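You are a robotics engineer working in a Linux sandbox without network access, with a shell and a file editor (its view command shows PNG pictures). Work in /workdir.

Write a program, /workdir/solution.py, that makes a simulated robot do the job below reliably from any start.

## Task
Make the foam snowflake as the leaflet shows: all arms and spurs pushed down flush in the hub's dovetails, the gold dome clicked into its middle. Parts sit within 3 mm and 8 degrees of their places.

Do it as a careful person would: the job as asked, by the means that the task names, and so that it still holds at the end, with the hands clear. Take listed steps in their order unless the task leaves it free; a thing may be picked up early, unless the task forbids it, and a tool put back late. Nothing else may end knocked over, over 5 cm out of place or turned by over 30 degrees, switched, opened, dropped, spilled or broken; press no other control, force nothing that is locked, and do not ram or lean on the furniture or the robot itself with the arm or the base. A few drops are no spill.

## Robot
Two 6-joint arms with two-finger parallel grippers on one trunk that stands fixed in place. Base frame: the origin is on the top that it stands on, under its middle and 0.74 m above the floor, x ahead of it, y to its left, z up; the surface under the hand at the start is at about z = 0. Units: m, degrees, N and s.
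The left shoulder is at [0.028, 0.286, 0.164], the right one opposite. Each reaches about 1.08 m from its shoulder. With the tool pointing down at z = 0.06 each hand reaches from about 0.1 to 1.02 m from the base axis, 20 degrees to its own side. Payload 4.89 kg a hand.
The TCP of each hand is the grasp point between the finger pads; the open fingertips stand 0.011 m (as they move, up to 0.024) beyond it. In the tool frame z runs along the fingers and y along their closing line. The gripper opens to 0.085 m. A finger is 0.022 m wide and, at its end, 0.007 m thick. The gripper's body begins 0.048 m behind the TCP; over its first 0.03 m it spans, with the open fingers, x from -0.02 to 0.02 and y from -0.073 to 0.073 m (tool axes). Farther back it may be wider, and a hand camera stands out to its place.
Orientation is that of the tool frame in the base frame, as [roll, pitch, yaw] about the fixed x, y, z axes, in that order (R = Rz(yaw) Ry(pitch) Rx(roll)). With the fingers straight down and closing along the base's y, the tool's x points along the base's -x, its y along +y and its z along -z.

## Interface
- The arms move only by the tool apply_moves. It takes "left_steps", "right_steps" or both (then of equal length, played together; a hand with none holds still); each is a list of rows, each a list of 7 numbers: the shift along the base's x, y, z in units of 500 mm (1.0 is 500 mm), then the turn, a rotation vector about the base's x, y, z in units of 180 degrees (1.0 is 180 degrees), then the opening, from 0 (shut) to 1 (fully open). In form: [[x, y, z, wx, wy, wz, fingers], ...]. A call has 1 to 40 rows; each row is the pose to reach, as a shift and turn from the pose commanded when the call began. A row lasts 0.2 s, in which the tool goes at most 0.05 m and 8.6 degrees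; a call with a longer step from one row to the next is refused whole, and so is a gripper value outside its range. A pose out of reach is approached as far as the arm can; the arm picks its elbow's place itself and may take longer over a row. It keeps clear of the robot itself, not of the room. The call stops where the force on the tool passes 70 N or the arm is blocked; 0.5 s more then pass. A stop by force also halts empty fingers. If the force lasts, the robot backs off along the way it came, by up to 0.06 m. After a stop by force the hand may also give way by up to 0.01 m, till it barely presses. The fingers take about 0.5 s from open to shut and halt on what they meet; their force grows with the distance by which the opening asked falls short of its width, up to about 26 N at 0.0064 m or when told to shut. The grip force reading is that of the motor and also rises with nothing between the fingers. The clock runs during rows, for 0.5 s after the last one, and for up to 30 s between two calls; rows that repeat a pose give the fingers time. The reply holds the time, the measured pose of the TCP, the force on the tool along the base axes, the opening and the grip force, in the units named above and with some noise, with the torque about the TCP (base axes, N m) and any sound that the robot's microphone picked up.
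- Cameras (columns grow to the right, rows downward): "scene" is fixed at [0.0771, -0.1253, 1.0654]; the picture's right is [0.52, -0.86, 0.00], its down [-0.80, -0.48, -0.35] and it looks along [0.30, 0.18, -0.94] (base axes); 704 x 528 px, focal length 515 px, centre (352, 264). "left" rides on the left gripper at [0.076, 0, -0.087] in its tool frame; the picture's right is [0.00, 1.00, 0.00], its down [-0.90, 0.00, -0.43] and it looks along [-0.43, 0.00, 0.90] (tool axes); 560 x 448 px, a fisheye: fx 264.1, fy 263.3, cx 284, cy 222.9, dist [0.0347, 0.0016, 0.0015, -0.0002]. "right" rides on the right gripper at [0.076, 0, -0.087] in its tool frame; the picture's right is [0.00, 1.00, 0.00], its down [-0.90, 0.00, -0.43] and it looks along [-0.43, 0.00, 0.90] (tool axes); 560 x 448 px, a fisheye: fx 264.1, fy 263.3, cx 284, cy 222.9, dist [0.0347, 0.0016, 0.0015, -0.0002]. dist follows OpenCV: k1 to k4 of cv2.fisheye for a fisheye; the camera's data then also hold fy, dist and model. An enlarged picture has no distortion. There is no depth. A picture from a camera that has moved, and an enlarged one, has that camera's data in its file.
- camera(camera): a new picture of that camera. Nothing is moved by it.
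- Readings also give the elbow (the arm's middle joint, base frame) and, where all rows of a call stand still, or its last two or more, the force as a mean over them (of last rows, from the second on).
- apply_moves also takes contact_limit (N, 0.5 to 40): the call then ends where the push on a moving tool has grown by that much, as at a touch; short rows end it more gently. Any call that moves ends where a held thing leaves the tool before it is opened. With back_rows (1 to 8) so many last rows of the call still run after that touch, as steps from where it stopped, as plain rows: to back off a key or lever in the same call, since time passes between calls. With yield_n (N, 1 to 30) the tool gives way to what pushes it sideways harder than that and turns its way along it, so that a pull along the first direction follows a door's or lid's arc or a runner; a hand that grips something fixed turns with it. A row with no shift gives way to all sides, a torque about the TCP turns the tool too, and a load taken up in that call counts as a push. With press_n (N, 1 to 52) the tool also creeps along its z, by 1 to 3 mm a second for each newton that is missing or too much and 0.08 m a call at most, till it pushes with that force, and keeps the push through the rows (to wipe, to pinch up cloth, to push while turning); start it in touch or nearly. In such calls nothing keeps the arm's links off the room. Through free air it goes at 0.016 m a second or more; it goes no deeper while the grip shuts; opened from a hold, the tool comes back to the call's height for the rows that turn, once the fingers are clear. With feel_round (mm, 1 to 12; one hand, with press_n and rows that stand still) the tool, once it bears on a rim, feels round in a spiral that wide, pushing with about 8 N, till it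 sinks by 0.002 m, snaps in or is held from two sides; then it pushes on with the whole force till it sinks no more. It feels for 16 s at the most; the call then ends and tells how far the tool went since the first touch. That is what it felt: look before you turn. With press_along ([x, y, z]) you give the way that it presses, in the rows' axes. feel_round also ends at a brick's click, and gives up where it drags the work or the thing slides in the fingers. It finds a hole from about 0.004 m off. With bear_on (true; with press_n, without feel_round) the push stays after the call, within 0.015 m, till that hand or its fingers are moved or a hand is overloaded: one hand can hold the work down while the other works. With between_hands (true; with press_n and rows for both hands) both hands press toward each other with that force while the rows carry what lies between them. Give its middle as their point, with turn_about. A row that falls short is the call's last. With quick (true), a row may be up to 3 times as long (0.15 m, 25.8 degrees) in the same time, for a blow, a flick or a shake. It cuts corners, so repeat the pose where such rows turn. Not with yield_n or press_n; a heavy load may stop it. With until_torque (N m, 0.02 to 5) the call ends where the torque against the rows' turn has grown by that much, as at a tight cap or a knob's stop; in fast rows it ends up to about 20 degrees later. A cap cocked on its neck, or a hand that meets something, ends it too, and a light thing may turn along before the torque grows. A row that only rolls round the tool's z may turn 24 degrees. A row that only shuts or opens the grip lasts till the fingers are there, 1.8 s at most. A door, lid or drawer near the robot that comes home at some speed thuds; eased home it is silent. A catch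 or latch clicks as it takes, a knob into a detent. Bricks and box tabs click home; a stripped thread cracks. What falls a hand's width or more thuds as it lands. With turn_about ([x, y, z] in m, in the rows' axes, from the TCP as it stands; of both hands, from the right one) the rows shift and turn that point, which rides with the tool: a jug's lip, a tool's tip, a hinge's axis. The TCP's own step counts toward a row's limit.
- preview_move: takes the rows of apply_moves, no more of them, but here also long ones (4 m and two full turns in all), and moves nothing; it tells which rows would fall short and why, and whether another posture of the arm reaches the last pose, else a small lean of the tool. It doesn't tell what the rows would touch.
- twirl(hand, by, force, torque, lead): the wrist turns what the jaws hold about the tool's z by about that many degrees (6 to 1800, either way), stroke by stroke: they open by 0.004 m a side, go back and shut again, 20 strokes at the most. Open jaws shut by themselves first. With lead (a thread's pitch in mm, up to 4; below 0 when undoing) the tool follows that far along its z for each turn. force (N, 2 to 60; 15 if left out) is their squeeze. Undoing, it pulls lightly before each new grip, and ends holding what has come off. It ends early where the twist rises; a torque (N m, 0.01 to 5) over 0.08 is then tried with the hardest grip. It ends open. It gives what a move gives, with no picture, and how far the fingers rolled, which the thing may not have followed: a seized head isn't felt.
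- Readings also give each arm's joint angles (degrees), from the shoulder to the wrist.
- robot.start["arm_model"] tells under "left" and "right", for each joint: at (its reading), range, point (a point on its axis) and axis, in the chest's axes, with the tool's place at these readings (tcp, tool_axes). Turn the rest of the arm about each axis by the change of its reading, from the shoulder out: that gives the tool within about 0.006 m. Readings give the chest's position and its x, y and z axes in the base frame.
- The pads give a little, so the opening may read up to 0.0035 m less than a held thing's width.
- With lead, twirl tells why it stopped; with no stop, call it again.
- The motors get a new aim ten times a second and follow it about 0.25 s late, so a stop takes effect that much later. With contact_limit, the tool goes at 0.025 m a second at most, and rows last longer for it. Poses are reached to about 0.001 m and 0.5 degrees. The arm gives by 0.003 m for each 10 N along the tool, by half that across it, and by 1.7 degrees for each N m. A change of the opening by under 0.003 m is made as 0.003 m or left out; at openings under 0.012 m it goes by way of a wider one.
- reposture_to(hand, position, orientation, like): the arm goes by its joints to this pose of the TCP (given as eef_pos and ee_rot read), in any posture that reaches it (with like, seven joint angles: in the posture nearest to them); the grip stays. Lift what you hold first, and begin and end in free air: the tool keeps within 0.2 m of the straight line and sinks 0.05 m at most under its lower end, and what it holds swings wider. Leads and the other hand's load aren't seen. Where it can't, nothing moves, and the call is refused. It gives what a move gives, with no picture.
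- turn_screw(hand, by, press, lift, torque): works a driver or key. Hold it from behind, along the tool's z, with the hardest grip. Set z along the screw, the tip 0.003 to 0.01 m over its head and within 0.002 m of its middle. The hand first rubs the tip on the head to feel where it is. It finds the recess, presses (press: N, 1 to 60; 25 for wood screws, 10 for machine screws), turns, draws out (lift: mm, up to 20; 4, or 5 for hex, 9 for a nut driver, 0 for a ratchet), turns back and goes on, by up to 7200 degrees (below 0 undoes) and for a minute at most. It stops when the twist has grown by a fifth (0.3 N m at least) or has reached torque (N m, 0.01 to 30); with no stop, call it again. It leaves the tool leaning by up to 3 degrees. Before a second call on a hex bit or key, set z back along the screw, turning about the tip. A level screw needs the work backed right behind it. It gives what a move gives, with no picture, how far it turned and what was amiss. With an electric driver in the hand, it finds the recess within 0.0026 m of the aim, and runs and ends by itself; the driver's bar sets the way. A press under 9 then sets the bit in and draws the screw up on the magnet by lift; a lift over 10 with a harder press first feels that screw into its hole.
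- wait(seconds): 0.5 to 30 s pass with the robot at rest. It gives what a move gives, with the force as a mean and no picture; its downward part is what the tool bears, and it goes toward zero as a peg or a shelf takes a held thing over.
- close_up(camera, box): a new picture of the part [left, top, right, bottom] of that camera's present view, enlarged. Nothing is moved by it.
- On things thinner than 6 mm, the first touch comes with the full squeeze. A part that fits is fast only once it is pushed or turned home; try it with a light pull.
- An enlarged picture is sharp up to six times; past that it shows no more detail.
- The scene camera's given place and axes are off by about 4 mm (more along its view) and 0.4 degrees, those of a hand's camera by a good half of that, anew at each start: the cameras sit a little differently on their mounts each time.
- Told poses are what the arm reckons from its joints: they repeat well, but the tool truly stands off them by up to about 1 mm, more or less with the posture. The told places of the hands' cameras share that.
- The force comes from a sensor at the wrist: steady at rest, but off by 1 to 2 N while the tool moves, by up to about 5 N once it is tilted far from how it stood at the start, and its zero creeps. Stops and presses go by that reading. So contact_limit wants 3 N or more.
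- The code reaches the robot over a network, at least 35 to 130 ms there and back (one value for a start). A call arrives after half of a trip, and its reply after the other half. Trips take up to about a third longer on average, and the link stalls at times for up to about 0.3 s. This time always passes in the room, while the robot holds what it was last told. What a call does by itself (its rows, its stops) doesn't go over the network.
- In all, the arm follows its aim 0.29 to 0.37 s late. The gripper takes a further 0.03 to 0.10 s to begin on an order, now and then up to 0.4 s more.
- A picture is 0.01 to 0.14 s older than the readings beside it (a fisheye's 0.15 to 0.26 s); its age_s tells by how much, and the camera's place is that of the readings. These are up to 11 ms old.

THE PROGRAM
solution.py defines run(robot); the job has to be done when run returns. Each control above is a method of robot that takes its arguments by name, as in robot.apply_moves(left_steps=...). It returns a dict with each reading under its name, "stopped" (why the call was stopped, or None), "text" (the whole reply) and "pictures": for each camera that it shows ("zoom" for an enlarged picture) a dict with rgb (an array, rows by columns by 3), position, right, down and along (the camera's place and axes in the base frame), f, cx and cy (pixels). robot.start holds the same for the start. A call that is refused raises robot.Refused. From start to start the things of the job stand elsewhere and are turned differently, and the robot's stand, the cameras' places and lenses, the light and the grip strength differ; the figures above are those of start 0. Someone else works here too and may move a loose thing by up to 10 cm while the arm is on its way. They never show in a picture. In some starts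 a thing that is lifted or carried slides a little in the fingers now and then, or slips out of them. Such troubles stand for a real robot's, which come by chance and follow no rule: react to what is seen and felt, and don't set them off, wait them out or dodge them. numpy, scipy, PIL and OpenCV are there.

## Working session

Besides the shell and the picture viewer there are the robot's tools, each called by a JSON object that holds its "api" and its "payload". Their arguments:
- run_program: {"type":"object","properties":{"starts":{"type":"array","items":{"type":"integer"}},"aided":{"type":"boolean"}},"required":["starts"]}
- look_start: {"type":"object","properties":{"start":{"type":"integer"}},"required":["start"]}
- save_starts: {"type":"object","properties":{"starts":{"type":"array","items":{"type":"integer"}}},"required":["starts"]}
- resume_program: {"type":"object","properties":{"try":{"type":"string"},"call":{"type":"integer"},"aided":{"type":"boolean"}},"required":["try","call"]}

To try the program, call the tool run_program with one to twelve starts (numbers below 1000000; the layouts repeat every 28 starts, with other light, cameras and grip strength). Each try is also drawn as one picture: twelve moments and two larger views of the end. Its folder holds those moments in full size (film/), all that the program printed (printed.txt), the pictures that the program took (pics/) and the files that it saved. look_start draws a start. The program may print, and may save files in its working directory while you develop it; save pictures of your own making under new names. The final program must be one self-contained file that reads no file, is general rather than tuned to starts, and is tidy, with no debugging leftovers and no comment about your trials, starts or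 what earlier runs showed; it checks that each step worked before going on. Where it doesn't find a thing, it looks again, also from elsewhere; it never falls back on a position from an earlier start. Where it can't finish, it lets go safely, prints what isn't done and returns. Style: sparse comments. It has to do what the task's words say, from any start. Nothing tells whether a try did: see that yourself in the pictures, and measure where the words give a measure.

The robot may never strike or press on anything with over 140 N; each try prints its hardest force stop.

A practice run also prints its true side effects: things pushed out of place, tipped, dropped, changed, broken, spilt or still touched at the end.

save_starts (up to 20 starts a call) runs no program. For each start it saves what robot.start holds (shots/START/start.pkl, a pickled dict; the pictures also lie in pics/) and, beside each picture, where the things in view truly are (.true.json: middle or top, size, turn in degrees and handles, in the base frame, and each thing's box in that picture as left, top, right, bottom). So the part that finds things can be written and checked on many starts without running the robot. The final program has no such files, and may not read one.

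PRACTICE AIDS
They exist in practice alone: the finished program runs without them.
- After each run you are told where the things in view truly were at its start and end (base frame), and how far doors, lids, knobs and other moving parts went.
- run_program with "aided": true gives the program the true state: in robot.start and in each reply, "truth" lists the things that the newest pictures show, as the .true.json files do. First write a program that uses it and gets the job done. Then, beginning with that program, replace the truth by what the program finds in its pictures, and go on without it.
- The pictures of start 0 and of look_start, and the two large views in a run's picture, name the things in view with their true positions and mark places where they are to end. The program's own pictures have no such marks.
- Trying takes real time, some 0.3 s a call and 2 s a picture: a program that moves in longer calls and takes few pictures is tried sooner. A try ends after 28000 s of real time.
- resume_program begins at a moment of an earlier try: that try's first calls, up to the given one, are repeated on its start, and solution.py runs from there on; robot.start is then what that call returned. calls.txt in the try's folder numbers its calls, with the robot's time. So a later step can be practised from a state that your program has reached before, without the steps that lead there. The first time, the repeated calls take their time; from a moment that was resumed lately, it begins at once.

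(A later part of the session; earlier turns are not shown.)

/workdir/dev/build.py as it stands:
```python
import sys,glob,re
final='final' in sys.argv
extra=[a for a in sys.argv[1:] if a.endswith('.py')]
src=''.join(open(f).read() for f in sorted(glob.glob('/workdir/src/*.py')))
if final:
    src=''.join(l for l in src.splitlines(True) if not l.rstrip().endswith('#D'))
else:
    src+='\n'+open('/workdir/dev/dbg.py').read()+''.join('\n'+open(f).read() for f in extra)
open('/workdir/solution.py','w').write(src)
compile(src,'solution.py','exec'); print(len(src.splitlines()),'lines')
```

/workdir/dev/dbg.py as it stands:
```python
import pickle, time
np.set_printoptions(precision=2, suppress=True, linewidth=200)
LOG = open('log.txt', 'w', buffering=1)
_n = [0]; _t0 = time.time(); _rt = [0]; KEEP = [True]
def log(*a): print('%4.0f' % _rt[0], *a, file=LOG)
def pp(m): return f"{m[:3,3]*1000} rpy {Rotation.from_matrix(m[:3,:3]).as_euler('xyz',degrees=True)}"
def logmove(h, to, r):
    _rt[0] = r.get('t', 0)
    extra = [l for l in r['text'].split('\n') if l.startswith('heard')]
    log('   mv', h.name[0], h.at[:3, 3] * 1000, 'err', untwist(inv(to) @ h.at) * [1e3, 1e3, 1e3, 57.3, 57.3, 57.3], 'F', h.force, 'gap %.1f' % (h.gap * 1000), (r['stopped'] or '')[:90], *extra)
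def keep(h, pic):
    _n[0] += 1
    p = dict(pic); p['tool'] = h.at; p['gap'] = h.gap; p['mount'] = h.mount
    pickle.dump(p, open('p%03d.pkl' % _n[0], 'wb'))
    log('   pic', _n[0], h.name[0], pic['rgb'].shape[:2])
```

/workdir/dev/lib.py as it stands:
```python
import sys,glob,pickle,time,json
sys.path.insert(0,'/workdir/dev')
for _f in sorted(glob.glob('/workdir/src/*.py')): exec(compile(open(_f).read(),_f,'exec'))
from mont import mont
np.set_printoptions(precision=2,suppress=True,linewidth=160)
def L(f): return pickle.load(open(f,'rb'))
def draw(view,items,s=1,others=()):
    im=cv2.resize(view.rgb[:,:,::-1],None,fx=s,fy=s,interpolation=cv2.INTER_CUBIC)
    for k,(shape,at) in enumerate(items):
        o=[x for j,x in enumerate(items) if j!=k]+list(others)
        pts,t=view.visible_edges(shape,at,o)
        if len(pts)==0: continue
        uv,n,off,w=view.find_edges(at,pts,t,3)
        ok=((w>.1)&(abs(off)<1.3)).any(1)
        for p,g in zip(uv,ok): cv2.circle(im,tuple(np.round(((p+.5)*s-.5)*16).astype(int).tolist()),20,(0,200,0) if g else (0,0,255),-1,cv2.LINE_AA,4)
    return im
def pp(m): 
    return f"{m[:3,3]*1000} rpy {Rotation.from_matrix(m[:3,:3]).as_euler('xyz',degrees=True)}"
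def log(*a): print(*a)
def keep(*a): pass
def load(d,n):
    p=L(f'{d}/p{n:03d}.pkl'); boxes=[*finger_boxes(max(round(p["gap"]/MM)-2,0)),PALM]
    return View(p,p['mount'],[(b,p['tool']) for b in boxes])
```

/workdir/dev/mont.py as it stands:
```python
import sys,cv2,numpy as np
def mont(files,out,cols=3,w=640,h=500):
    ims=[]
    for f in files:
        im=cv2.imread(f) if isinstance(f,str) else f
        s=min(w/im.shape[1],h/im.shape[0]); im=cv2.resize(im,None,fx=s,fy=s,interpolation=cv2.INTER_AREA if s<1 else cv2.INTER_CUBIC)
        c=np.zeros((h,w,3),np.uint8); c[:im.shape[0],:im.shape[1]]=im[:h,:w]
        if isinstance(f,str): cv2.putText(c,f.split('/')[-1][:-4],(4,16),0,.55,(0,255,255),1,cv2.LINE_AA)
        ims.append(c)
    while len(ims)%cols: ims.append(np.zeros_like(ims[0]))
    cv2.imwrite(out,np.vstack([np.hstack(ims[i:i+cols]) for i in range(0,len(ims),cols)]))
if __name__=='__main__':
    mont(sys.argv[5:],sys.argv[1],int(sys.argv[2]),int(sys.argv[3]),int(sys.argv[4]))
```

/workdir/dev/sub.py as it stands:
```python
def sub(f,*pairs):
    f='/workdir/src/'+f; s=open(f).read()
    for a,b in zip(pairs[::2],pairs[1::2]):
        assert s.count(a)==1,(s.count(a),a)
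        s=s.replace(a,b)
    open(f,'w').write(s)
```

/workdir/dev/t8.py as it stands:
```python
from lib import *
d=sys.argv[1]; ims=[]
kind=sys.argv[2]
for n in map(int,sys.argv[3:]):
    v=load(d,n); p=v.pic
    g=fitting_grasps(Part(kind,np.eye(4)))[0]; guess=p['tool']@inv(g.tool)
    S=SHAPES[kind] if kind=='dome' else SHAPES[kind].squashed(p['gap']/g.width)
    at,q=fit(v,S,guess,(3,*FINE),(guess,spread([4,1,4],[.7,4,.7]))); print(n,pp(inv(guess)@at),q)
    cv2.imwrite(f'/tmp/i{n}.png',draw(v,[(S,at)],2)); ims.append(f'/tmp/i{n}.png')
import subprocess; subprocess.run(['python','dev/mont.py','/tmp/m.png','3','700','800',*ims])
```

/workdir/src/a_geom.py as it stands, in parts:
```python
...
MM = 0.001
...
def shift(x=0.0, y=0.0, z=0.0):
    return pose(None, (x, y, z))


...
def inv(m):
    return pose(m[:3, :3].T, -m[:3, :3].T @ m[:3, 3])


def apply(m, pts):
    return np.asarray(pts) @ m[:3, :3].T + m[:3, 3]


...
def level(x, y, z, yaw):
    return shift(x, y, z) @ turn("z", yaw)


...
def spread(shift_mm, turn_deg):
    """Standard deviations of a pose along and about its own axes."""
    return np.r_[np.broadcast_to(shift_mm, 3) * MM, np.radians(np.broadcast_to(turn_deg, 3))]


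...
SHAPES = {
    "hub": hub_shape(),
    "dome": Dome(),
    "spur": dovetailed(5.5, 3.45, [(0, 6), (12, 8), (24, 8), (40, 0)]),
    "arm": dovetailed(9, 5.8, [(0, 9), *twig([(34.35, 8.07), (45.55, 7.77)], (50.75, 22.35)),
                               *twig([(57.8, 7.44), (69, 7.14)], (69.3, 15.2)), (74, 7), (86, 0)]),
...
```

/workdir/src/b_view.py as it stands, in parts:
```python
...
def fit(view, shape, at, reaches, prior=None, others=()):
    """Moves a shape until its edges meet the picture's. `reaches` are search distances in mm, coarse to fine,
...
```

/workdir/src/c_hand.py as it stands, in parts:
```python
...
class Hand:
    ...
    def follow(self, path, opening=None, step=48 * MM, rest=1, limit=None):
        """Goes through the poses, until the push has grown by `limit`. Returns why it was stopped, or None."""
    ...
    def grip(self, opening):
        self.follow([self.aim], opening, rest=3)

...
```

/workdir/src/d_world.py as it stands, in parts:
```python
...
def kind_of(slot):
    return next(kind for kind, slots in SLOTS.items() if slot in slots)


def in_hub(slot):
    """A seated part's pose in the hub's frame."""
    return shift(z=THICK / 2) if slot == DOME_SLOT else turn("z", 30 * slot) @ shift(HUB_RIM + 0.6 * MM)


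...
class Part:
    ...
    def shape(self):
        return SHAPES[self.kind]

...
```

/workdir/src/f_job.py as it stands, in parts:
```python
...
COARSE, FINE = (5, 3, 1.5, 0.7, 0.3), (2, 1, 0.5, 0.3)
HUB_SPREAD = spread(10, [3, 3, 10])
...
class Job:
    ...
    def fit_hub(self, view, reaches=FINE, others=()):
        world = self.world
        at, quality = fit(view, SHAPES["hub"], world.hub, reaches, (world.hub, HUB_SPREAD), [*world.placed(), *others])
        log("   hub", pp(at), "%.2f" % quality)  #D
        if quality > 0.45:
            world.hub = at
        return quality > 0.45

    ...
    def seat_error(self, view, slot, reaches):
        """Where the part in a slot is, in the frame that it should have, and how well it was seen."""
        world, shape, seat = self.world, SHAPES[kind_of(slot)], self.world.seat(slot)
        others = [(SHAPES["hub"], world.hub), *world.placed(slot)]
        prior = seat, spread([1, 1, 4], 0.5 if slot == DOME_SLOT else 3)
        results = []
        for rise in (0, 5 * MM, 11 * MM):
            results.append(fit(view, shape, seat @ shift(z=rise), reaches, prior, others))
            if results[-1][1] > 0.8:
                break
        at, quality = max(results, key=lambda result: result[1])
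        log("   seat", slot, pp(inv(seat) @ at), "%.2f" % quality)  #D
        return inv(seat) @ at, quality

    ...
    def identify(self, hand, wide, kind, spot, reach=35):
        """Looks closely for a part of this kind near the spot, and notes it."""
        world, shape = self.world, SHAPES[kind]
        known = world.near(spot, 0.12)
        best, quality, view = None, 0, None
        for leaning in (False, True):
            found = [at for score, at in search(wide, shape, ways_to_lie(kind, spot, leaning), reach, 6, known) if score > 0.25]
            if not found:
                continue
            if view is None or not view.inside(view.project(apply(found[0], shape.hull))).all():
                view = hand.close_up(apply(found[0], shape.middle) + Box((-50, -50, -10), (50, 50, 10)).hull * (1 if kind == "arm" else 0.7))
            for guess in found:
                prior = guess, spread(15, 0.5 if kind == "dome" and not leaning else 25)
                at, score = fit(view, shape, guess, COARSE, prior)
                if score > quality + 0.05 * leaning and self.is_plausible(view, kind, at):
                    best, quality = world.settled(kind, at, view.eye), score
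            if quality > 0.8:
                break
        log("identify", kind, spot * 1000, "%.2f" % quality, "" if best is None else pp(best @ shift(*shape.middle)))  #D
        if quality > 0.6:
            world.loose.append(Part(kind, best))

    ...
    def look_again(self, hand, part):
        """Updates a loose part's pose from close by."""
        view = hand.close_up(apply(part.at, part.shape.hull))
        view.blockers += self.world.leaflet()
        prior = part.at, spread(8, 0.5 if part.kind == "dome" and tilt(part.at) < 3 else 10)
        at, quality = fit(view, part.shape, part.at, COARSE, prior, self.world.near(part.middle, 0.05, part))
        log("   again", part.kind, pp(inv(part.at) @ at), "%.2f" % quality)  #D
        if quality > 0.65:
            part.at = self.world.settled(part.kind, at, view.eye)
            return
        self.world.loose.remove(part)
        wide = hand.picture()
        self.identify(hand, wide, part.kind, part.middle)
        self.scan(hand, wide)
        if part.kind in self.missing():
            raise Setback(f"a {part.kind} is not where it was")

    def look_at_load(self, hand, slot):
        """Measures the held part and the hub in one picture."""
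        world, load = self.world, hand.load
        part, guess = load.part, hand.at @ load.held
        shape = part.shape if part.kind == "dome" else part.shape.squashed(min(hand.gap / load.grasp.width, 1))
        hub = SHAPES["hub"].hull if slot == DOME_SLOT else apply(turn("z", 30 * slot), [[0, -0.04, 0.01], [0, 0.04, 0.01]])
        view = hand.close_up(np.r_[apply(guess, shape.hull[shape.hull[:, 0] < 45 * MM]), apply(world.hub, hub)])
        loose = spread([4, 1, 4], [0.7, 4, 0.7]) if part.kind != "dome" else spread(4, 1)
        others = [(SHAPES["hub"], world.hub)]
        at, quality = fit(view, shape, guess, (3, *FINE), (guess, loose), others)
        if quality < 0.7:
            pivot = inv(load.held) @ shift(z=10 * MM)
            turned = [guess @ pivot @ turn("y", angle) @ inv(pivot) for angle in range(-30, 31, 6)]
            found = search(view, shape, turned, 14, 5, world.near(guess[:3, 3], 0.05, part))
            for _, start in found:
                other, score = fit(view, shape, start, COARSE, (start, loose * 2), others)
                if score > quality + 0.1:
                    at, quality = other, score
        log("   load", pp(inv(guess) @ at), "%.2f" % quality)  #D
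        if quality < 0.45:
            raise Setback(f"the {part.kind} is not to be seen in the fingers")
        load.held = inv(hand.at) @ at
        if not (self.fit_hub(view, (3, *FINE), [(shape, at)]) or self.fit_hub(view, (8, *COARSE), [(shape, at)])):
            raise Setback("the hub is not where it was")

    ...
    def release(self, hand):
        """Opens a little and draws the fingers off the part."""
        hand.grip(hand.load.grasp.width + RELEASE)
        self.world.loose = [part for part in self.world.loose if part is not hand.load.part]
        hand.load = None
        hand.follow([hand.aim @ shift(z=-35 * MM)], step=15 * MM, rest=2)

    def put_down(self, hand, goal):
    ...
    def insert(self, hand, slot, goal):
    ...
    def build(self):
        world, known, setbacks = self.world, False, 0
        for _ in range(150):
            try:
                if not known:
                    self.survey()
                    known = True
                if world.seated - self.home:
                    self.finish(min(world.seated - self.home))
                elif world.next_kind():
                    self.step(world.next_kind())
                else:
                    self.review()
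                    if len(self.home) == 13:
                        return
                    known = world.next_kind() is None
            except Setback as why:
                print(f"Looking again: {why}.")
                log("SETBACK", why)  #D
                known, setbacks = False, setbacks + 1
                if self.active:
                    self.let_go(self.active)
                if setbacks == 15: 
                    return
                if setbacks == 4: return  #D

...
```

```bash
cd /workdir && sed -n 337,373p runs/014_start22/log.txt | cut -c1-200; python dev/t8.py runs/014_start22 arm 87 88 89
```

```text
 325 PLAN left arm [495.54  22.62  22.  ] rpy [  0.     0.   -88.25] slot 7 lean 0 roll 0 
 328    mv l [495.8  38.   99.2] err [-0.63  0.73  0.37  0.1   0.1   0.25] F [-0.4 -0.3 -0.5] gap 45.2 
 328    pic 86 l (560, 560)
 328    again arm [-0.01  0.67  0.22] rpy [ 0.08  0.05 -0.06] 0.97
 330    mv l [496.2  38.6  69.6] err [ 0.02  0.5  -0.03  0.1   0.1   0.18] F [ 0.  -0.2 -0.1] gap 32.0 
 332    mv l [495.7  38.4  39.4] err [-0.17 -0.01  0.17  0.1   0.1   0.18] F [-0.4  0.   0.1] gap 32.0 
 333    mv l [495.7  38.4  39.4] err [-0.17 -0.01  0.17  0.1   0.1   0.18] F [-0.2 -0.3  0.2] gap 10.0 
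 335    mv l [496.3  38.4  89.6] err [-0.19  0.59 -0.03  0.1   0.1   0.18] F [-0.3 -0.3 -0.5] gap 10.0 
 338    mv l [312.1 -57.5  88.9] err [-0.3   0.29  0.29  0.28  0.12  0.23] F [ 0.1 -0.1  0.1] gap 10.0 
 339    mv l [312.4 -57.5  72.7] err [-0.03  0.39  0.49  0.28  0.22  0.23] F [0.1 0.1 0.3] gap 10.0 
 339    pic 87 l (560, 560)
 339    load [-0.6  -0.76  1.65] rpy [-0.21 -0.33  0.03] 0.82
 339    hub [378.09 -18.83  21.52] rpy [-0.16  0.07  0.  ] 0.87
 341    mv l [312.4 -57.3  59.3] err [ 0.71 -0.15  0.08  0.11  0.41  0.07] F [0.2 0.1 0.2] gap 10.0 
 341    pic 88 l (560, 560)
 341    load [-0.08  0.41  0.63] rpy [-0.03 -0.14 -0.08] 0.90
 341    hub [378.07 -19.19  21.47] rpy [-0.2   0.09  0.02] 0.88
 341    error [-0.26  0.09  0.65 -0.06 -0.1  -0.1 ]
 344    mv l [311.6 -57.6  53.8] err [ 0.18 -0.23 -0.61  0.16  0.31  0.18] F [-0.2  0.2  0.2] gap 10.0 
 346    mv l [311.9 -57.8  39. ] err [ 0.41  0.07 -2.9   0.06  0.01  0.28] F [-0.1  0.   0.4] gap 10.0 stopped in row 9 (left hand): the force on the tool changed by as much as was asked; the c
 346    pic 89 l (560, 560)
 346    load [-0.25 -0.07 -0.11] rpy [-0.04 -1.25 -0.19] 0.78
 346    hub [378.08 -19.02  21.55] rpy [-0.21  0.03  0.02] 0.86
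 346    in [-0.55  0.22  2.16] rpy [-0.13 -1.29 -0.46]
 348    mv l [311.9 -57.8  38.9] err [-0.  -0.   0.1  0.   0.   0. ] F [-0.2  0.3  0.2] gap 25.5 
 350    mv l [311.7 -57.8  74. ] err [ 0.01  0.08 -0.    0.    0.    0.  ] F [-0.1 -0.2 -0.7] gap 25.5 
 350    pic 90 l (560, 560)
 350    hub [377.88 -19.15  21.7 ] rpy [-0.2   0.07  0.02] 0.86
 350    seat 7 [-0.54  0.07  1.78] rpy [-0.06  0.84 -0.23] 0.94
 351    mv l [327.5 -47.6  85.7] err [ 0.15 -0.49  0.48  0.   -0.2  -0.  ] F [-0.4 -0.5 -0.5] gap 0.0 
 356    mv l [327.2 -47.5  51.9] err [-0.06 -0.72 -9.72  0.   -0.1  -0.  ] F [-0.6  0.3  4.5] gap 0.0 stopped in row 23 (left hand): the force on the tool changed by as much as was asked; the 
 357    mv l [328.3 -48.9  94.8] err [ 0.2   1.04  1.38 -0.1  -0.1  -0.  ] F [-0.5 -0.2 -0.6] gap 0.0 
 359    mv l [328.3 -48.9  94.7] err [ 0.2   1.04  1.48  0.   -0.1  -0.  ] F [-0.3 -0.3 -0.7] gap 50.0 
 359    pic 91 l (560, 560)
 359    hub [377.88 -18.79  21.94] rpy [-0.23  0.15 -1.35] 0.91
 359    seat 7 [-0.14  0.26  0.63] rpy [-0.01  0.38  1.67] 0.93
 366    mv l [350.  599.3 339.1] err [ 0.  -0.7  0.9  0.2 -0.2  0.1] F [ 0.4 -0.4 -0.4] gap 50.0 
87 [-0.73 -0.76  1.78] rpy [-0.21 -0.33  0.03] 0.8151260614395142
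88 [-0.77 -0.34  2.29] rpy [-0.14 -0.43 -0.03] 0.8963310718536377
89 [-1.03 -0.39  2.22] rpy [-0.06 -1.69 -0.22] 0.5328372716903687
```

View /tmp/m.png

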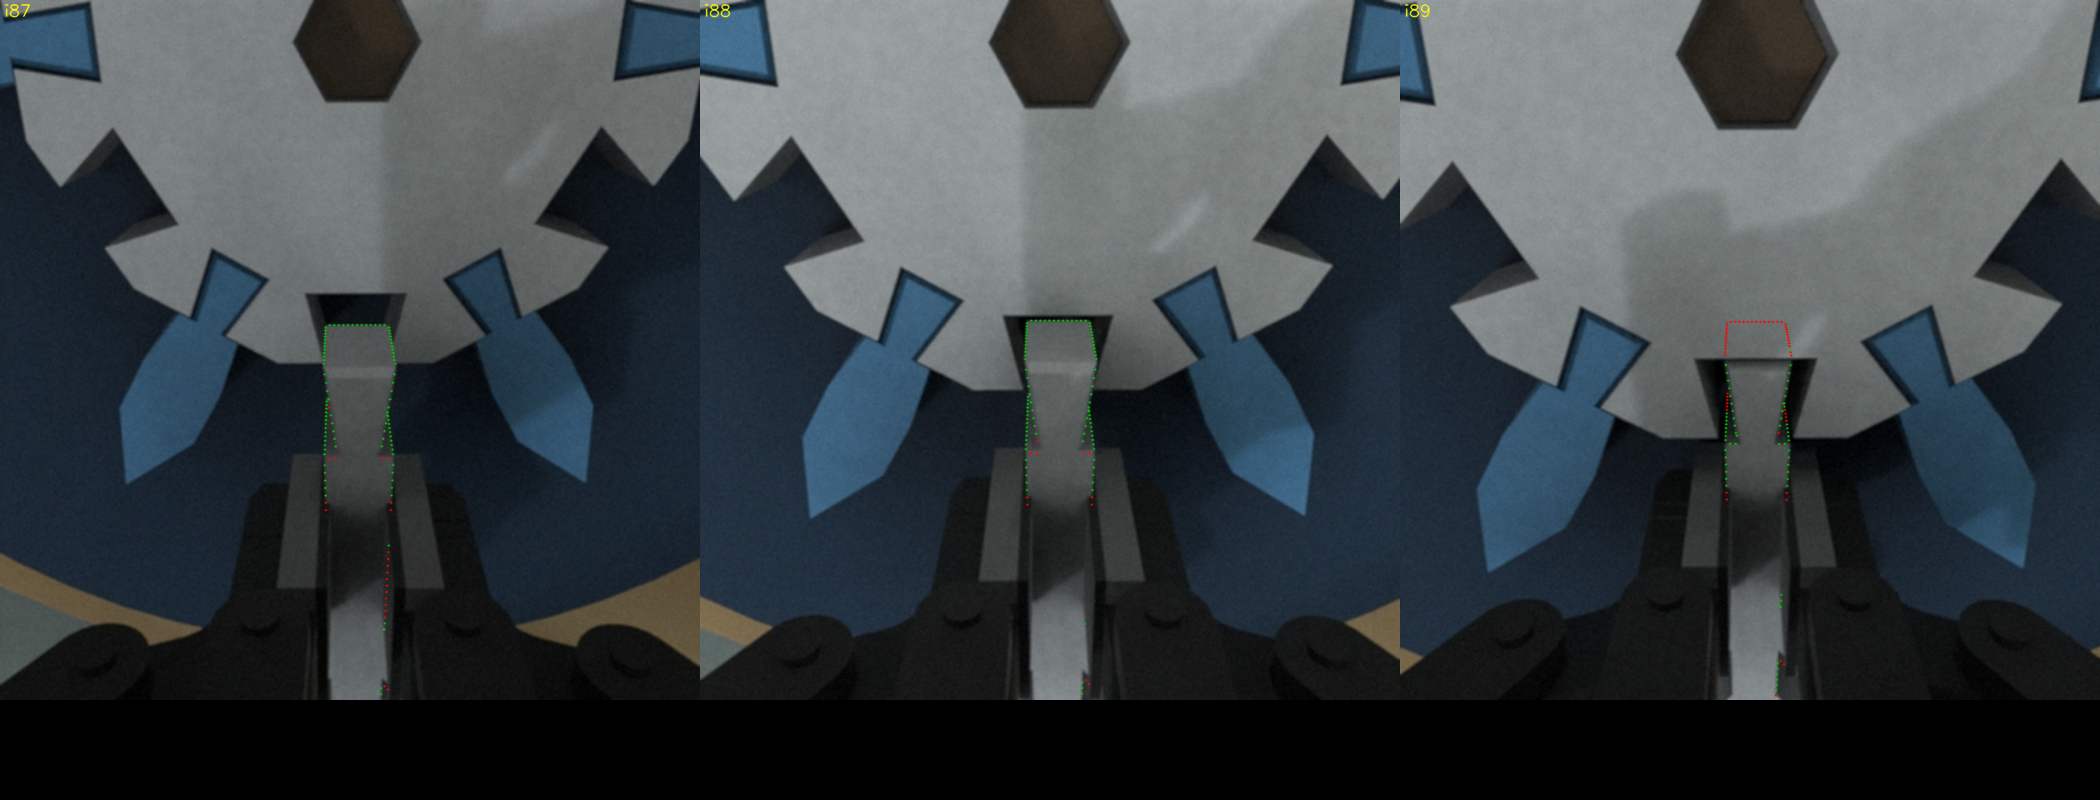

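```bash
cd /workdir && cat > dev/t9.py <<'E'
from lib import *
d=sys.argv[1]; slot=int(sys.argv[2]); ims=[]
hub=level(.378,-.019,.022,0)
for n in map(int,sys.argv[3:]):
    v=load(d,n)
    h,q=fit(v,SHAPES['hub'],hub,COARSE,(hub,HUB_SPREAD)); seat=h@in_hub(slot); S=SHAPES[kind_of(slot)]
    at,q=fit(v,S,seat,FINE,(seat,spread([1,1,4],3)),[(SHAPES['hub'],h)]); print(n,pp(inv(seat)@at),q)
    cv2.imwrite(f'/tmp/i{n}.png',draw(v,[(S,at)],2,[(SHAPES['hub'],h)])); ims.append(f'/tmp/i{n}.png')
mont(ims,'/tmp/m.png',2,1000,1000)
E
python dev/t9.py runs/014_start22 7 90 91
```

```text
90 [-0.53  0.07  1.82] rpy [-0.06  0.8  -0.23] 0.9358288645744324
91 [-0.14  0.23  0.62] rpy [-0.07  0.4   1.64] 0.932692289352417
```

View /tmp/m.png

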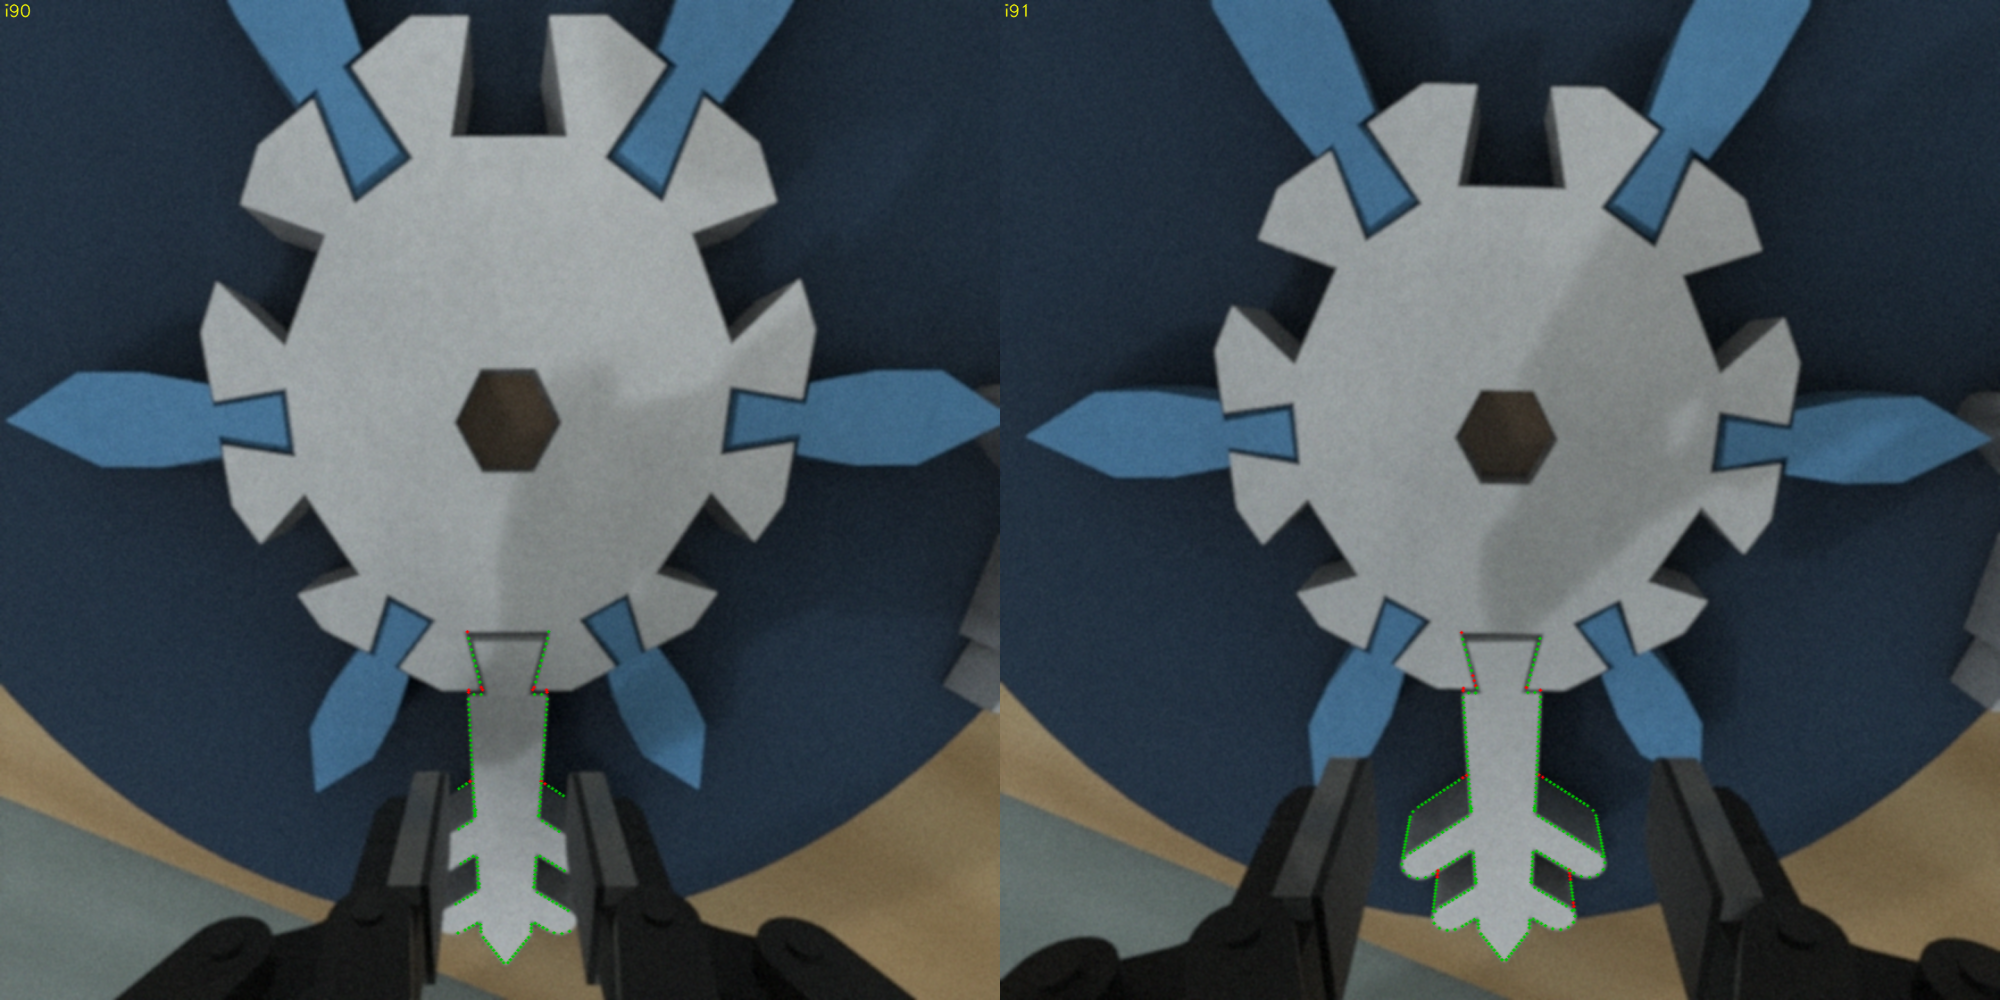

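```bash
cd /workdir && ls shots/22 shots/22/pics; python -c "
import json
d=json.load(open('shots/22/pics/000_scene.true.json'))
print(type(d)); 
for t in (d if isinstance(d,list) else d['things'] if 'things' in d else d.values()): print(t)
" | cut -c1-300 | head -30; cat dev/t7.py
```

```text
shots/22:
pics
start.pkl

shots/22/pics:
000_left.json
000_left.png
000_left.true.json
000_right.json
000_right.png
000_right.true.json
000_scene.json
000_scene.png
000_scene.true.json
<class 'dict'>
{'name': 'snowflake arm', 'centre': [0.474, 0.342, 0.022], 'size': [0.1, 0.054, 0.02], 'yaw': -127.0, 'tilt': 0, 'foot_top_z': [0.012, 0.032], 'box': [180, 221, 222, 254]}
{'name': 'snowflake spur', 'centre': [0.427, 0.115, 0.022], 'size': [0.054, 0.016, 0.02], 'yaw': 119.0, 'tilt': 0, 'foot_top_z': [0.012, 0.032], 'box': [297, 242, 321, 259]}
{'name': 'snowflake arm', 'centre': [0.318, -0.328, 0.022], 'size': [0.1, 0.054, 0.02], 'yaw': -163.0, 'tilt': 0, 'foot_top_z': [0.012, 0.032], 'box': [506, 264, 538, 311]}
{'name': 'snowflake spur', 'centre': [0.247, 0.01, 0.022], 'size': [0.054, 0.016, 0.02], 'yaw': 105.0, 'tilt': 0, 'foot_top_z': [0.012, 0.032], 'box': [350, 324, 376, 338]}
{'name': 'snowflake arm', 'centre': [0.367, 0.281, 0.022], 'size': [0.1, 0.054, 0.02], 'yaw': 85.0, 'tilt': 0, 'foot_top_z': [0.012, 0.032], 'box': [206, 269, 255, 296]}
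{'name': 'snowflake spur', 'centre': [0.235, 0.094, 0.022], 'size': [0.054, 0.016, 0.02], 'yaw': 122.0, 'tilt': 0, 'foot_top_z': [0.012, 0.032], 'box': [311, 330, 335, 348]}
{'name': 'snowflake arm', 'centre': [0.429, -0.136, 0.022], 'size': [0.1, 0.054, 0.02], 'yaw': 28.0, 'tilt': 0, 'foot_top_z': [0.012, 0.032], 'box': [408, 223, 441, 265]}
{'name': 'snowflake spur', 'centre': [0.301, -0.198, 0.022], 'size': [0.054, 0.016, 0.02], 'yaw': 112.0, 'tilt': 0, 'foot_top_z': [0.012, 0.032], 'box': [448, 291, 473, 306]}
{'name': 'snowflake arm', 'centre': [0.495, 0.021, 0.022], 'size': [0.1, 0.054, 0.02], 'yaw': -88.0, 'tilt': 0, 'foot_top_z': [0.012, 0.032], 'box': [326, 205, 373, 231]}
{'name': 'snowflake spur', 'centre': [0.241, -0.115, 0.022], 'size': [0.054, 0.016, 0.02], 'yaw': -105.0, 'tilt': 0, 'foot_top_z': [0.012, 0.032], 'box': [410, 325, 438, 336]}
{'name': 'snowflake arm', 'centre': [0.174, -0.283, 0.01], 'size': [0.1, 0.054, 0.02], 'yaw': 85.0, 'tilt': 0, 'foot_top_z': [0.0, 0.02], 'box': [482, 345, 534, 372]}
{'name': 'snowflake spur', 'centre': [0.309, -0.116, 0.022], 'size': [0.054, 0.016, 0.02], 'yaw': 59.0, 'tilt': 0, 'foot_top_z': [0.012, 0.032], 'box': [409, 291, 434, 307]}
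{'name': 'centre dome', 'centre': [0.511, -0.22, 0.029], 'size': [0.044, 0.044, 0.032], 'yaw': -90.0, 'tilt': 0, 'foot_top_z': [0.013, 0.045], 'box': [449, 194, 470, 215]}
{'name': 'snowflake leaflet', 'centre': [0.636, -0.02, 0.145], 'size': [0.42, 0.193, 0.265], 'yaw': -90.0, 'tilt': 0, 'foot_top_z': [0.012, 0.277], 'box': [251, 62, 479, 206]}
{'name': 'snowflake kit board', 'centre': [0.479, -0.02, 0.012], 'size': [0.82, 0.52, 0.023], 'yaw': -90.0, 'tilt': 0, 'foot_top_z': [0.0, 0.023], 'box': [179, 112, 575, 358]}
{'name': 'snowflake hub', 'centre': [0.377, -0.02, 0.022], 'size': [0.111, 0.111, 0.02], 'yaw': -90.0, 'tilt': 0, 'foot_top_z': [0.012, 0.032], 'box': [346, 243, 400, 297]}
from lib import *
# offline planning over all layouts from the true places
def truth(n):
    T={}
    for cam in('scene','left','right'):
        for t in json.load(open(f'shots/{n}/pics/000_{cam}.true.json'))['things']: T[(t['name'],tuple(t['centre']))]=t
    return list(T.values())
def world(n):
    W=World(); T=truth(n)
    for t in T:
        if t['name']=='snowflake hub': W.hub=shift(*t['centre']); W.kit=shift(*t['centre'][:2])
    for t in T:
        k=t['name'].split()[-1]
        if k=='dome': W.loose.append(Part(k,shift(*t['centre'])@shift(z=-.006)))
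        if k in('arm','spur'):
            R=turn('z',t['yaw'])
            if t['tilt']>60: R=R@turn('x',90)
            elif t['tilt']>0:
                a=np.radians(t['tilt']); y=np.radians(t['yaw']); 
                R=turn('y',-t['tilt'])@turn('z',np.degrees(np.arctan2(np.sin(y)*np.cos(a),np.cos(y))))
            at=shift(*t['centre'])@R@shift(*-SHAPES[k].middle)
            at=shift(z=-W.height_over_ground(SHAPES[k],at))@at
            W.loose.append(Part(k,at))
    return W
if __name__=='__main__':
  for n in map(int,sys.argv[1:]) if sys.argv[1:] else range(28):
    W=world(n); H=[Hand(None,s,{s+"_ee_rot":[180,0,180],s+"_eef_pos":[.4,0,.3]}) for s in('left','right')]; P=Planner(W,H); act=H[1]; out=[]; t0=time.time()
    for i in range(30):
        k=W.next_kind()
        if k is None: break
        p=next(P.plans(k,act),None)
        if p is None: out.append(f'STUCK {k} '+str([(q.middle.round(3).tolist(),round(tilt(q.at))) for q in W.loose if q.kind==k])); break
        act=p.hand; W.loose.remove(p.part)
        if p.slot is None:
            W.loose.append(P.landing(p.part,p.grasp,p.goal)); out.append(f'[{act.name[0]} {p.part.kind} {p.part.middle[:2].round(2)} t{tilt(p.part.at):.0f} lean{180-tilt(p.part.at@p.grasp.tool):.0f} roll{p.grasp.roll}]')
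        else: W.seated.add(p.slot); out.append(act.name[0])
    print(n,len(truth(n)),'%.1fs'%(time.time()-t0),''.join(out))
```

```bash
cd /workdir && cat >> dev/dbg.py <<'E'
TRUTH = [[]]
class _Spy:
    def __init__(s, r): s._r = r
    def __getattr__(s, n):
        a = getattr(s._r, n)
        if n == 'Refused' or not callable(a): return a
        def f(**k):
            out = a(**k)
            if out.get('truth'): TRUTH[0] = out['truth']['things'] if isinstance(out['truth'], dict) else out['truth']
            return out
        return f
def tr(kind, at):
    c = [t for t in TRUTH[0] if t['name'].endswith(kind)]
    if not c: return ''
    m = apply(at, SHAPES[kind].middle if kind != 'dome' else [0, 0, .006])
    t = min(c, key=lambda t: np.linalg.norm(t['centre'] - m))
    return 'TRUE %s yaw %.0f tilt %.0f seen-true %s' % (np.array(t['centre']) * 1000, t['yaw'], t['tilt'], (m - t['centre']) * 1000)
_run = run
def run(robot): return _run(_Spy(robot))
E
python - <<'E'
import sys; sys.path.insert(0,'dev')
from sub import sub
sub('f_job.py','log("   seat", slot, pp(inv(seat) @ at), "%.2f" % quality)  #D','log("   seat", slot, pp(inv(seat) @ at), tr(kind_of(slot), at) if quality > 0.5 else "", "%.2f" % quality)  #D',
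 'log("   load", pp(inv(guess) @ at), "%.2f" % quality)  #D','log("   load", pp(inv(guess) @ at), tr(part.kind, at), "%.2f" % quality)  #D',
 'log("   hub", pp(at), "%.2f" % quality)  #D','log("   hub", pp(at), tr("hub", at), "%.2f" % quality)  #D',
 'log("   again", part.kind, pp(inv(part.at) @ at), "%.2f" % quality)  #D','log("   again", part.kind, pp(inv(part.at) @ at), tr(part.kind, at), "%.2f" % quality)  #D',
 '"" if best is None else pp(best @ shift(*shape.middle)))  #D','"" if best is None else pp(best @ shift(*shape.middle)) + tr(kind, best))  #D',
 'if setbacks == 15: \n','if setbacks == 15:\n',
 '''        hand.follow([hand.aim @ shift(z=-35 * MM)], step=15 * MM, rest=2)
''','''        hand.follow([hand.aim @ shift(z=-35 * MM)], step=15 * MM, rest=0)
        hand.grip(max(hand.opening, 50 * MM))
''', 'if setbacks == 4: return  #D','if setbacks == 6: return  #D')
E
python dev/build.py
```

```text
1503 lines
```

{"api": "run_program", "payload": {"starts": [2,9,14,16,10,25], "aided": true}}

```text
start 2: the program ran to its end; ended at 489 s after 537 calls; force stops 0; side effects: none; picture: runs/015_start2/film.png
truly, at the start (base frame, m): snowflake arm middle [0.195, 0.173, 0.018], turned -3.0 degrees; snowflake spur middle [0.39, 0.187, 0.022], turned -165.0 degrees; snowflake arm middle [0.207, -0.256, 0.02], turned -153.0 degrees; snowflake spur middle [0.214, 0.038, 0.021], turned -28.0 degrees; snowflake arm middle [0.297, 0.476, 0.022], turned 11.0 degrees; snowflake spur middle [0.191, 0.403, 0.008], turned -118.0 degrees; snowflake arm middle [0.194, -0.142, 0.018], turned -178.0 degrees; snowflake spur middle [0.31, -0.152, 0.022], turned -101.0 degrees; snowflake arm middle [0.332, 0.367, 0.022], turned 52.0 degrees;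 snowflake spur middle [0.484, 0.046, 0.022], turned 159.0 degrees; snowflake arm middle [0.486, -0.229, 0.022], turned 101.0 degrees; snowflake spur middle [0.47, -0.065, 0.022], turned -30.0 degrees; centre dome middle [0.591, -0.181, 0.028], turned 12.0 degrees; snowflake leaflet middle [0.636, 0.08, 0.145], turned -90.0 degrees; snowflake kit board middle [0.479, 0.08, 0.012], turned -90.0 degrees; snowflake hub middle [0.377, 0.08, 0.022], turned -90.0 degrees
truly, at the end (base frame, m): snowflake arm middle [0.195, 0.173, 0.018], turned -3.0 degrees; snowflake spur middle [0.307, 0.08, 0.022], turned -180.0 degrees; snowflake arm middle [0.207, -0.256, 0.02], turned -153.0 degrees; snowflake spur middle [0.412, 0.14, 0.022], turned 60.0 degrees; snowflake arm middle [0.297, 0.476, 0.022], turned 11.0 degrees; snowflake spur middle [0.191, 0.403, 0.008], turned -118.0 degrees; snowflake arm middle [0.194, -0.142, 0.018], turned -178.0 degrees; snowflake spur middle [0.342, 0.019, 0.022], turned -120.0 degrees; snowflake arm middle [0.332, 0.367, 0.022], turned 52.0 degrees; snowflake spur middle [0.342, 0.14, 0.022], turned 120.0 degrees; snowflake arm middle [0.486, -0.229, 0.022], turned 101.0 degrees; snowflake spur middle [0.412, 0.02, 0.022], turned -60.0 degrees; centre dome middle [0.591, -0.181, 0.028], turned 12.0 degrees
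Looking again: the spur is not between the fingers.
Looking again: no spur is to be had.
Looking again: no spur is to be had.
Looking again: no spur is to be had.
Looking again: no spur is to be had.
Looking again: no spur is to be had.
Not done, still to be seated: 1 spur, 6 arm, 1 dome

start 9: the program ran to its end; ended at 2632 s after 1466 calls; force stops 0; side effects: none; picture: runs/015_start9/film.png
truly, at the start (base frame, m): snowflake arm middle [0.29, 0.361, 0.022], turned 97.0 degrees; snowflake spur middle [0.339, 0.149, 0.022], turned 68.0 degrees; snowflake arm middle [0.219, -0.107, 0.022], turned -80.0 degrees; snowflake spur middle [0.174, 0.081, 0.01], turned 117.0 degrees; snowflake arm middle [0.17, 0.256, 0.01], turned 65.0 degrees; snowflake spur middle [0.236, 0.013, 0.022], turned -98.0 degrees; snowflake arm middle [0.358, -0.142, 0.022], turned 154.0 degrees; snowflake spur middle [0.317, -0.282, 0.022], turned -80.0 degrees; snowflake arm middle [0.479, 0.323, 0.022], turned 170.0 degrees; snowflake spur middle [0.506, 0.082, 0.022], turned -119.0 degrees; snowflake arm middle [0.443, -0.316, 0.022], turned -31.0 degrees; snowflake spur middle [0.201, -0.297, 0.008], turned 94.0 degrees; centre dome middle [0.539, -0.331, 0.028], turned -99.0 degrees; snowflake leaflet middle [0.636, -0.02, 0.145], turned -90.0 degrees; snowflake kit board middle [0.479, -0.02, 0.012], turned -90.0 degrees; snowflake hub middle [0.377, -0.02, 0.022], turned -90.0 degrees
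truly, at the end (base frame, m): snowflake arm middle [0.29, 0.361, 0.022], turned 97.0 degrees; snowflake spur middle [0.412, 0.04, 0.022], turned 60.0 degrees; snowflake arm middle [0.22, -0.107, 0.022], turned -80.0 degrees; snowflake spur middle [0.342, 0.04, 0.022], turned 120.0 degrees; snowflake arm middle [0.17, 0.256, 0.01], turned 65.0 degrees; snowflake spur middle [0.342, -0.08, 0.022], turned -120.0 degrees; snowflake arm middle [0.358, -0.142, 0.022], turned 154.0 degrees; snowflake spur middle [0.412, -0.08, 0.022], turned -60.0 degrees; snowflake arm middle [0.479, 0.323, 0.022], turned 170.0 degrees; snowflake spur middle [0.308, -0.02, 0.022], turned -180.0 degrees; snowflake arm middle [0.443, -0.316, 0.022], turned -31.0 degrees; snowflake spur middle [0.259, -0.29, 0.02], turned 0.0 degrees; centre dome middle [0.539, -0.331, 0.028], turned -99.0 degrees
Not done, still to be seated: 1 spur, 6 arm, 1 dome

start 14: the program ran to its end; ended at 2422 s after 1211 calls; force stops 0; side effects: none; picture: runs/015_start14/film.png
truly, at the start (base frame, m): snowflake arm middle [0.257, 0.381, 0.022], turned 38.0 degrees; snowflake spur middle [0.19, -0.008, 0.008], turned 172.0 degrees; snowflake arm middle [0.296, -0.32, 0.022], turned 133.0 degrees; snowflake spur middle [0.336, -0.222, 0.022], turned 20.0 degrees; snowflake arm middle [0.204, 0.188, 0.019], turned -38.0 degrees; snowflake spur middle [0.48, -0.126, 0.022], turned -76.0 degrees; snowflake arm middle [0.239, -0.076, 0.022], turned -86.0 degrees; snowflake spur middle [0.397, -0.146, 0.022], turned 159.0 degrees; snowflake arm middle [0.492, 0.326, 0.022], turned 82.0 degrees; snowflake spur middle [0.431, 0.11, 0.022], turned 174.0 degrees; snowflake arm middle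 [0.427, -0.362, 0.022], turned -77.0 degrees; snowflake spur middle [0.242, -0.18, 0.022], turned -179.0 degrees; centre dome middle [0.55, -0.309, 0.028], turned 3.0 degrees; snowflake leaflet middle [0.636, -0.02, 0.145], turned -90.0 degrees; snowflake kit board middle [0.479, -0.02, 0.012], turned -90.0 degrees; snowflake hub middle [0.377, -0.02, 0.022], turned -90.0 degrees
truly, at the end (base frame, m): snowflake arm middle [0.257, 0.381, 0.022], turned 38.0 degrees; snowflake spur middle [0.258, -0.209, 0.02], turned 60.0 degrees; snowflake arm middle [0.296, -0.32, 0.022], turned 133.0 degrees; snowflake spur middle [0.412, 0.04, 0.022], turned 60.0 degrees; snowflake arm middle [0.204, 0.188, 0.019], turned -38.0 degrees; snowflake spur middle [0.412, -0.08, 0.022], turned -60.0 degrees; snowflake arm middle [0.239, -0.076, 0.022], turned -86.0 degrees; snowflake spur middle [0.308, -0.02, 0.022], turned 180.0 degrees; snowflake arm middle [0.492, 0.326, 0.022], turned 83.0 degrees; snowflake spur middle [0.342, -0.081, 0.022], turned -120.0 degrees; snowflake arm middle [0.427, -0.362, 0.022], turned -77.0 degrees; snowflake spur middle [0.343, 0.04, 0.022], turned 120.0 degrees; centre dome middle [0.55, -0.309, 0.028], turned 3.0 degrees
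Not done, still to be seated: 1 spur, 6 arm, 1 dome

start 16: the program ran to its end; ended at 2658 s after 1263 calls; force stops 0; side effects: none; picture: runs/015_start16/film.png
truly, at the start (base frame, m): snowflake arm middle [0.285, 0.415, 0.022], turned 90.0 degrees; snowflake spur middle [0.277, -0.05, 0.022], turned 118.0 degrees; snowflake arm middle [0.288, -0.329, 0.022], turned 163.0 degrees; snowflake spur middle [0.196, 0.075, 0.008], turned -112.0 degrees; snowflake arm middle [0.275, 0.209, 0.022], turned 28.0 degrees; snowflake spur middle [0.498, 0.264, 0.022], turned 168.0 degrees; snowflake arm middle [0.197, -0.149, 0.017], turned 54.0 degrees; snowflake spur middle [0.306, -0.124, 0.022], turned 171.0 degrees; snowflake arm middle [0.502, 0.415, 0.022], turned 68.0 degrees; snowflake spur middle [0.173, 0.3, 0.01], turned -117.0 degrees; snowflake arm middle [0.451, -0.225, 0.022], turned -15.0 degrees; snowflake spur middle [0.4, -0.073, 0.022], turned 156.0 degrees; centre dome middle [0.533, -0.309, 0.028], turned -26.0 degrees; snowflake leaflet middle [0.636, 0.03, 0.145], turned -90.0 degrees; snowflake kit board middle [0.479, 0.03, 0.012], turned -90.0 degrees; snowflake hub middle [0.377, 0.03, 0.022], turned -90.0 degrees
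truly, at the end (base frame, m): snowflake arm middle [0.285, 0.415, 0.022], turned 90.0 degrees; snowflake spur middle [0.342, 0.09, 0.022], turned 120.0 degrees; snowflake arm middle [0.288, -0.329, 0.022], turned 163.0 degrees; snowflake spur middle [0.398, 0.258, 0.02], turned 0.0 degrees; snowflake arm middle [0.275, 0.209, 0.022], turned 28.0 degrees; snowflake spur middle [0.446, 0.03, 0.022], turned 0.0 degrees; snowflake arm middle [0.196, -0.149, 0.017], turned 53.0 degrees; snowflake spur middle [0.412, 0.09, 0.022], turned 60.0 degrees; snowflake arm middle [0.502, 0.415, 0.022], turned 68.0 degrees; snowflake spur middle [0.411, -0.03, 0.022], turned -60.0 degrees; snowflake arm middle [0.451, -0.225, 0.022], turned -16.0 degrees; snowflake spur middle [0.308, 0.03, 0.022], turned -180.0 degrees; centre dome middle [0.533, -0.309, 0.028], turned -26.0 degrees
Looking again: the spur does not sit in the hub.
Not done, still to be seated: 1 spur, 6 arm, 1 dome

start 10: the program ran to its end; ended at 689 s after 500 calls; force stops 0; side effects: none; picture: runs/015_start10/film.png
truly, at the start (base frame, m): snowflake arm middle [0.215, 0.362, 0.022], turned -63.0 degrees; snowflake spur middle [0.323, 0.159, 0.022], turned 175.0 degrees; snowflake arm middle [0.15, -0.072, 0.018], turned 131.0 degrees; snowflake spur middle [0.26, -0.026, 0.022], turned -28.0 degrees; snowflake arm middle [0.326, 0.365, 0.022], turned 121.0 degrees; snowflake spur middle [0.256, 0.189, 0.022], turned 35.0 degrees; snowflake arm middle [0.19, 0.055, 0.022], turned -92.0 degrees; snowflake spur middle [0.201, -0.311, 0.022], turned -15.0 degrees; snowflake arm middle [0.455, 0.446, 0.022], turned -174.0 degrees; snowflake spur middle [0.444, -0.039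, 0.022], turned 95.0 degrees; snowflake arm middle [0.27, -0.221, 0.022], turned 105.0 degrees; snowflake spur middle [0.151, -0.219, 0.017], turned -24.0 degrees; centre dome middle [0.517, -0.223, 0.028], turned -147.0 degrees; snowflake leaflet middle [0.586, 0.08, 0.145], turned -90.0 degrees; snowflake kit board middle [0.429, 0.08, 0.012], turned -90.0 degrees; snowflake hub middle [0.327, 0.08, 0.022], turned -90.0 degrees
truly, at the end (base frame, m): snowflake arm middle [0.246, 0.033, 0.022], turned -150.0 degrees; snowflake spur middle [0.397, 0.08, 0.022], turned -1.0 degrees; snowflake arm middle [0.407, 0.034, 0.022], turned -30.0 degrees; snowflake spur middle [0.362, 0.02, 0.022], turned -60.0 degrees; snowflake arm middle [0.327, 0.174, 0.022], turned 90.0 degrees; snowflake spur middle [0.292, 0.02, 0.022], turned -120.0 degrees; snowflake arm middle [0.327, -0.013, 0.022], turned -90.0 degrees; snowflake spur middle [0.292, 0.14, 0.022], turned 120.0 degrees; snowflake arm middle [0.408, 0.127, 0.022], turned 30.0 degrees; snowflake spur middle [0.258, 0.08, 0.022], turned -180.0 degrees; snowflake arm middle [0.246, 0.127, 0.022], turned 150.0 degrees; snowflake spur middle [0.362, 0.14, 0.022], turned 60.0 degrees; centre dome middle [0.327, 0.08, 0.038], turned -121.0 degrees
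Looking again: no arm is to be had.
The snowflake is complete.

start 25: the program ran to its end; ended at 542 s after 492 calls; force stops 0; side effects: none; picture: runs/015_start25/film.png
truly, at the start (base frame, m): snowflake arm middle [0.24, 0.401, 0.022], turned 91.0 degrees; snowflake spur middle [0.176, 0.407, 0.022], turned 96.0 degrees; snowflake arm middle [0.204, -0.212, 0.022], turned 3.0 degrees; snowflake spur middle [0.128, -0.062, 0.01], turned 121.0 degrees; snowflake arm middle [0.36, 0.471, 0.022], turned 74.0 degrees; snowflake spur middle [0.15, 0.251, 0.01], turned -119.0 degrees; snowflake arm middle [0.199, 0.085, 0.022], turned -169.0 degrees; snowflake spur middle [0.433, 0.128, 0.022], turned -59.0 degrees; snowflake arm middle [0.418, 0.259, 0.022], turned -15.0 degrees; snowflake spur middle [0.245, 0.253, 0.022], turned 33.0 degrees; snowflake arm middle [0.442, -0.214, 0.022], turned -151.0 degrees; snowflake spur middle [0.322, -0.183, 0.022], turned -152.0 degrees; centre dome middle [0.483, -0.124, 0.028], turned 88.0 degrees; snowflake leaflet middle [0.586, 0.13, 0.145], turned -90.0 degrees; snowflake kit board middle [0.429, 0.13, 0.012], turned -90.0 degrees; snowflake hub middle [0.327, 0.13, 0.022], turned -90.0 degrees
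truly, at the end (base frame, m): snowflake arm middle [0.289, 0.362, 0.022], turned 120.0 degrees; snowflake spur middle [0.176, 0.407, 0.022], turned 96.0 degrees; snowflake arm middle [0.204, -0.212, 0.022], turned 3.0 degrees; snowflake spur middle [0.292, 0.19, 0.022], turned 120.0 degrees; snowflake arm middle [0.36, 0.471, 0.022], turned 74.0 degrees; snowflake spur middle [0.361, 0.189, 0.022], turned 60.0 degrees; snowflake arm middle [0.21, -0.059, 0.022], turned 60.0 degrees; snowflake spur middle [0.293, 0.07, 0.022], turned -120.0 degrees; snowflake arm middle [0.418, 0.259, 0.022], turned -15.0 degrees; snowflake spur middle [0.397, 0.13, 0.022], turned 0.0 degrees; snowflake arm middle [0.442, -0.214, 0.022], turned -151.0 degrees; snowflake spur middle [0.362, 0.07, 0.022], turned -60.0 degrees; centre dome middle [0.483, -0.124, 0.028], turned 88.0 degrees
Looking again: no spur is to be had.
Looking again: the fingers met something on their way down.
Looking again: the arm fell short.
Looking again: the fingers met something on their way down.
Looking again: the arm fell short.
Looking again: the fingers met something on their way down.
Not done, still to be seated: 1 spur, 6 arm, 1 dome
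```

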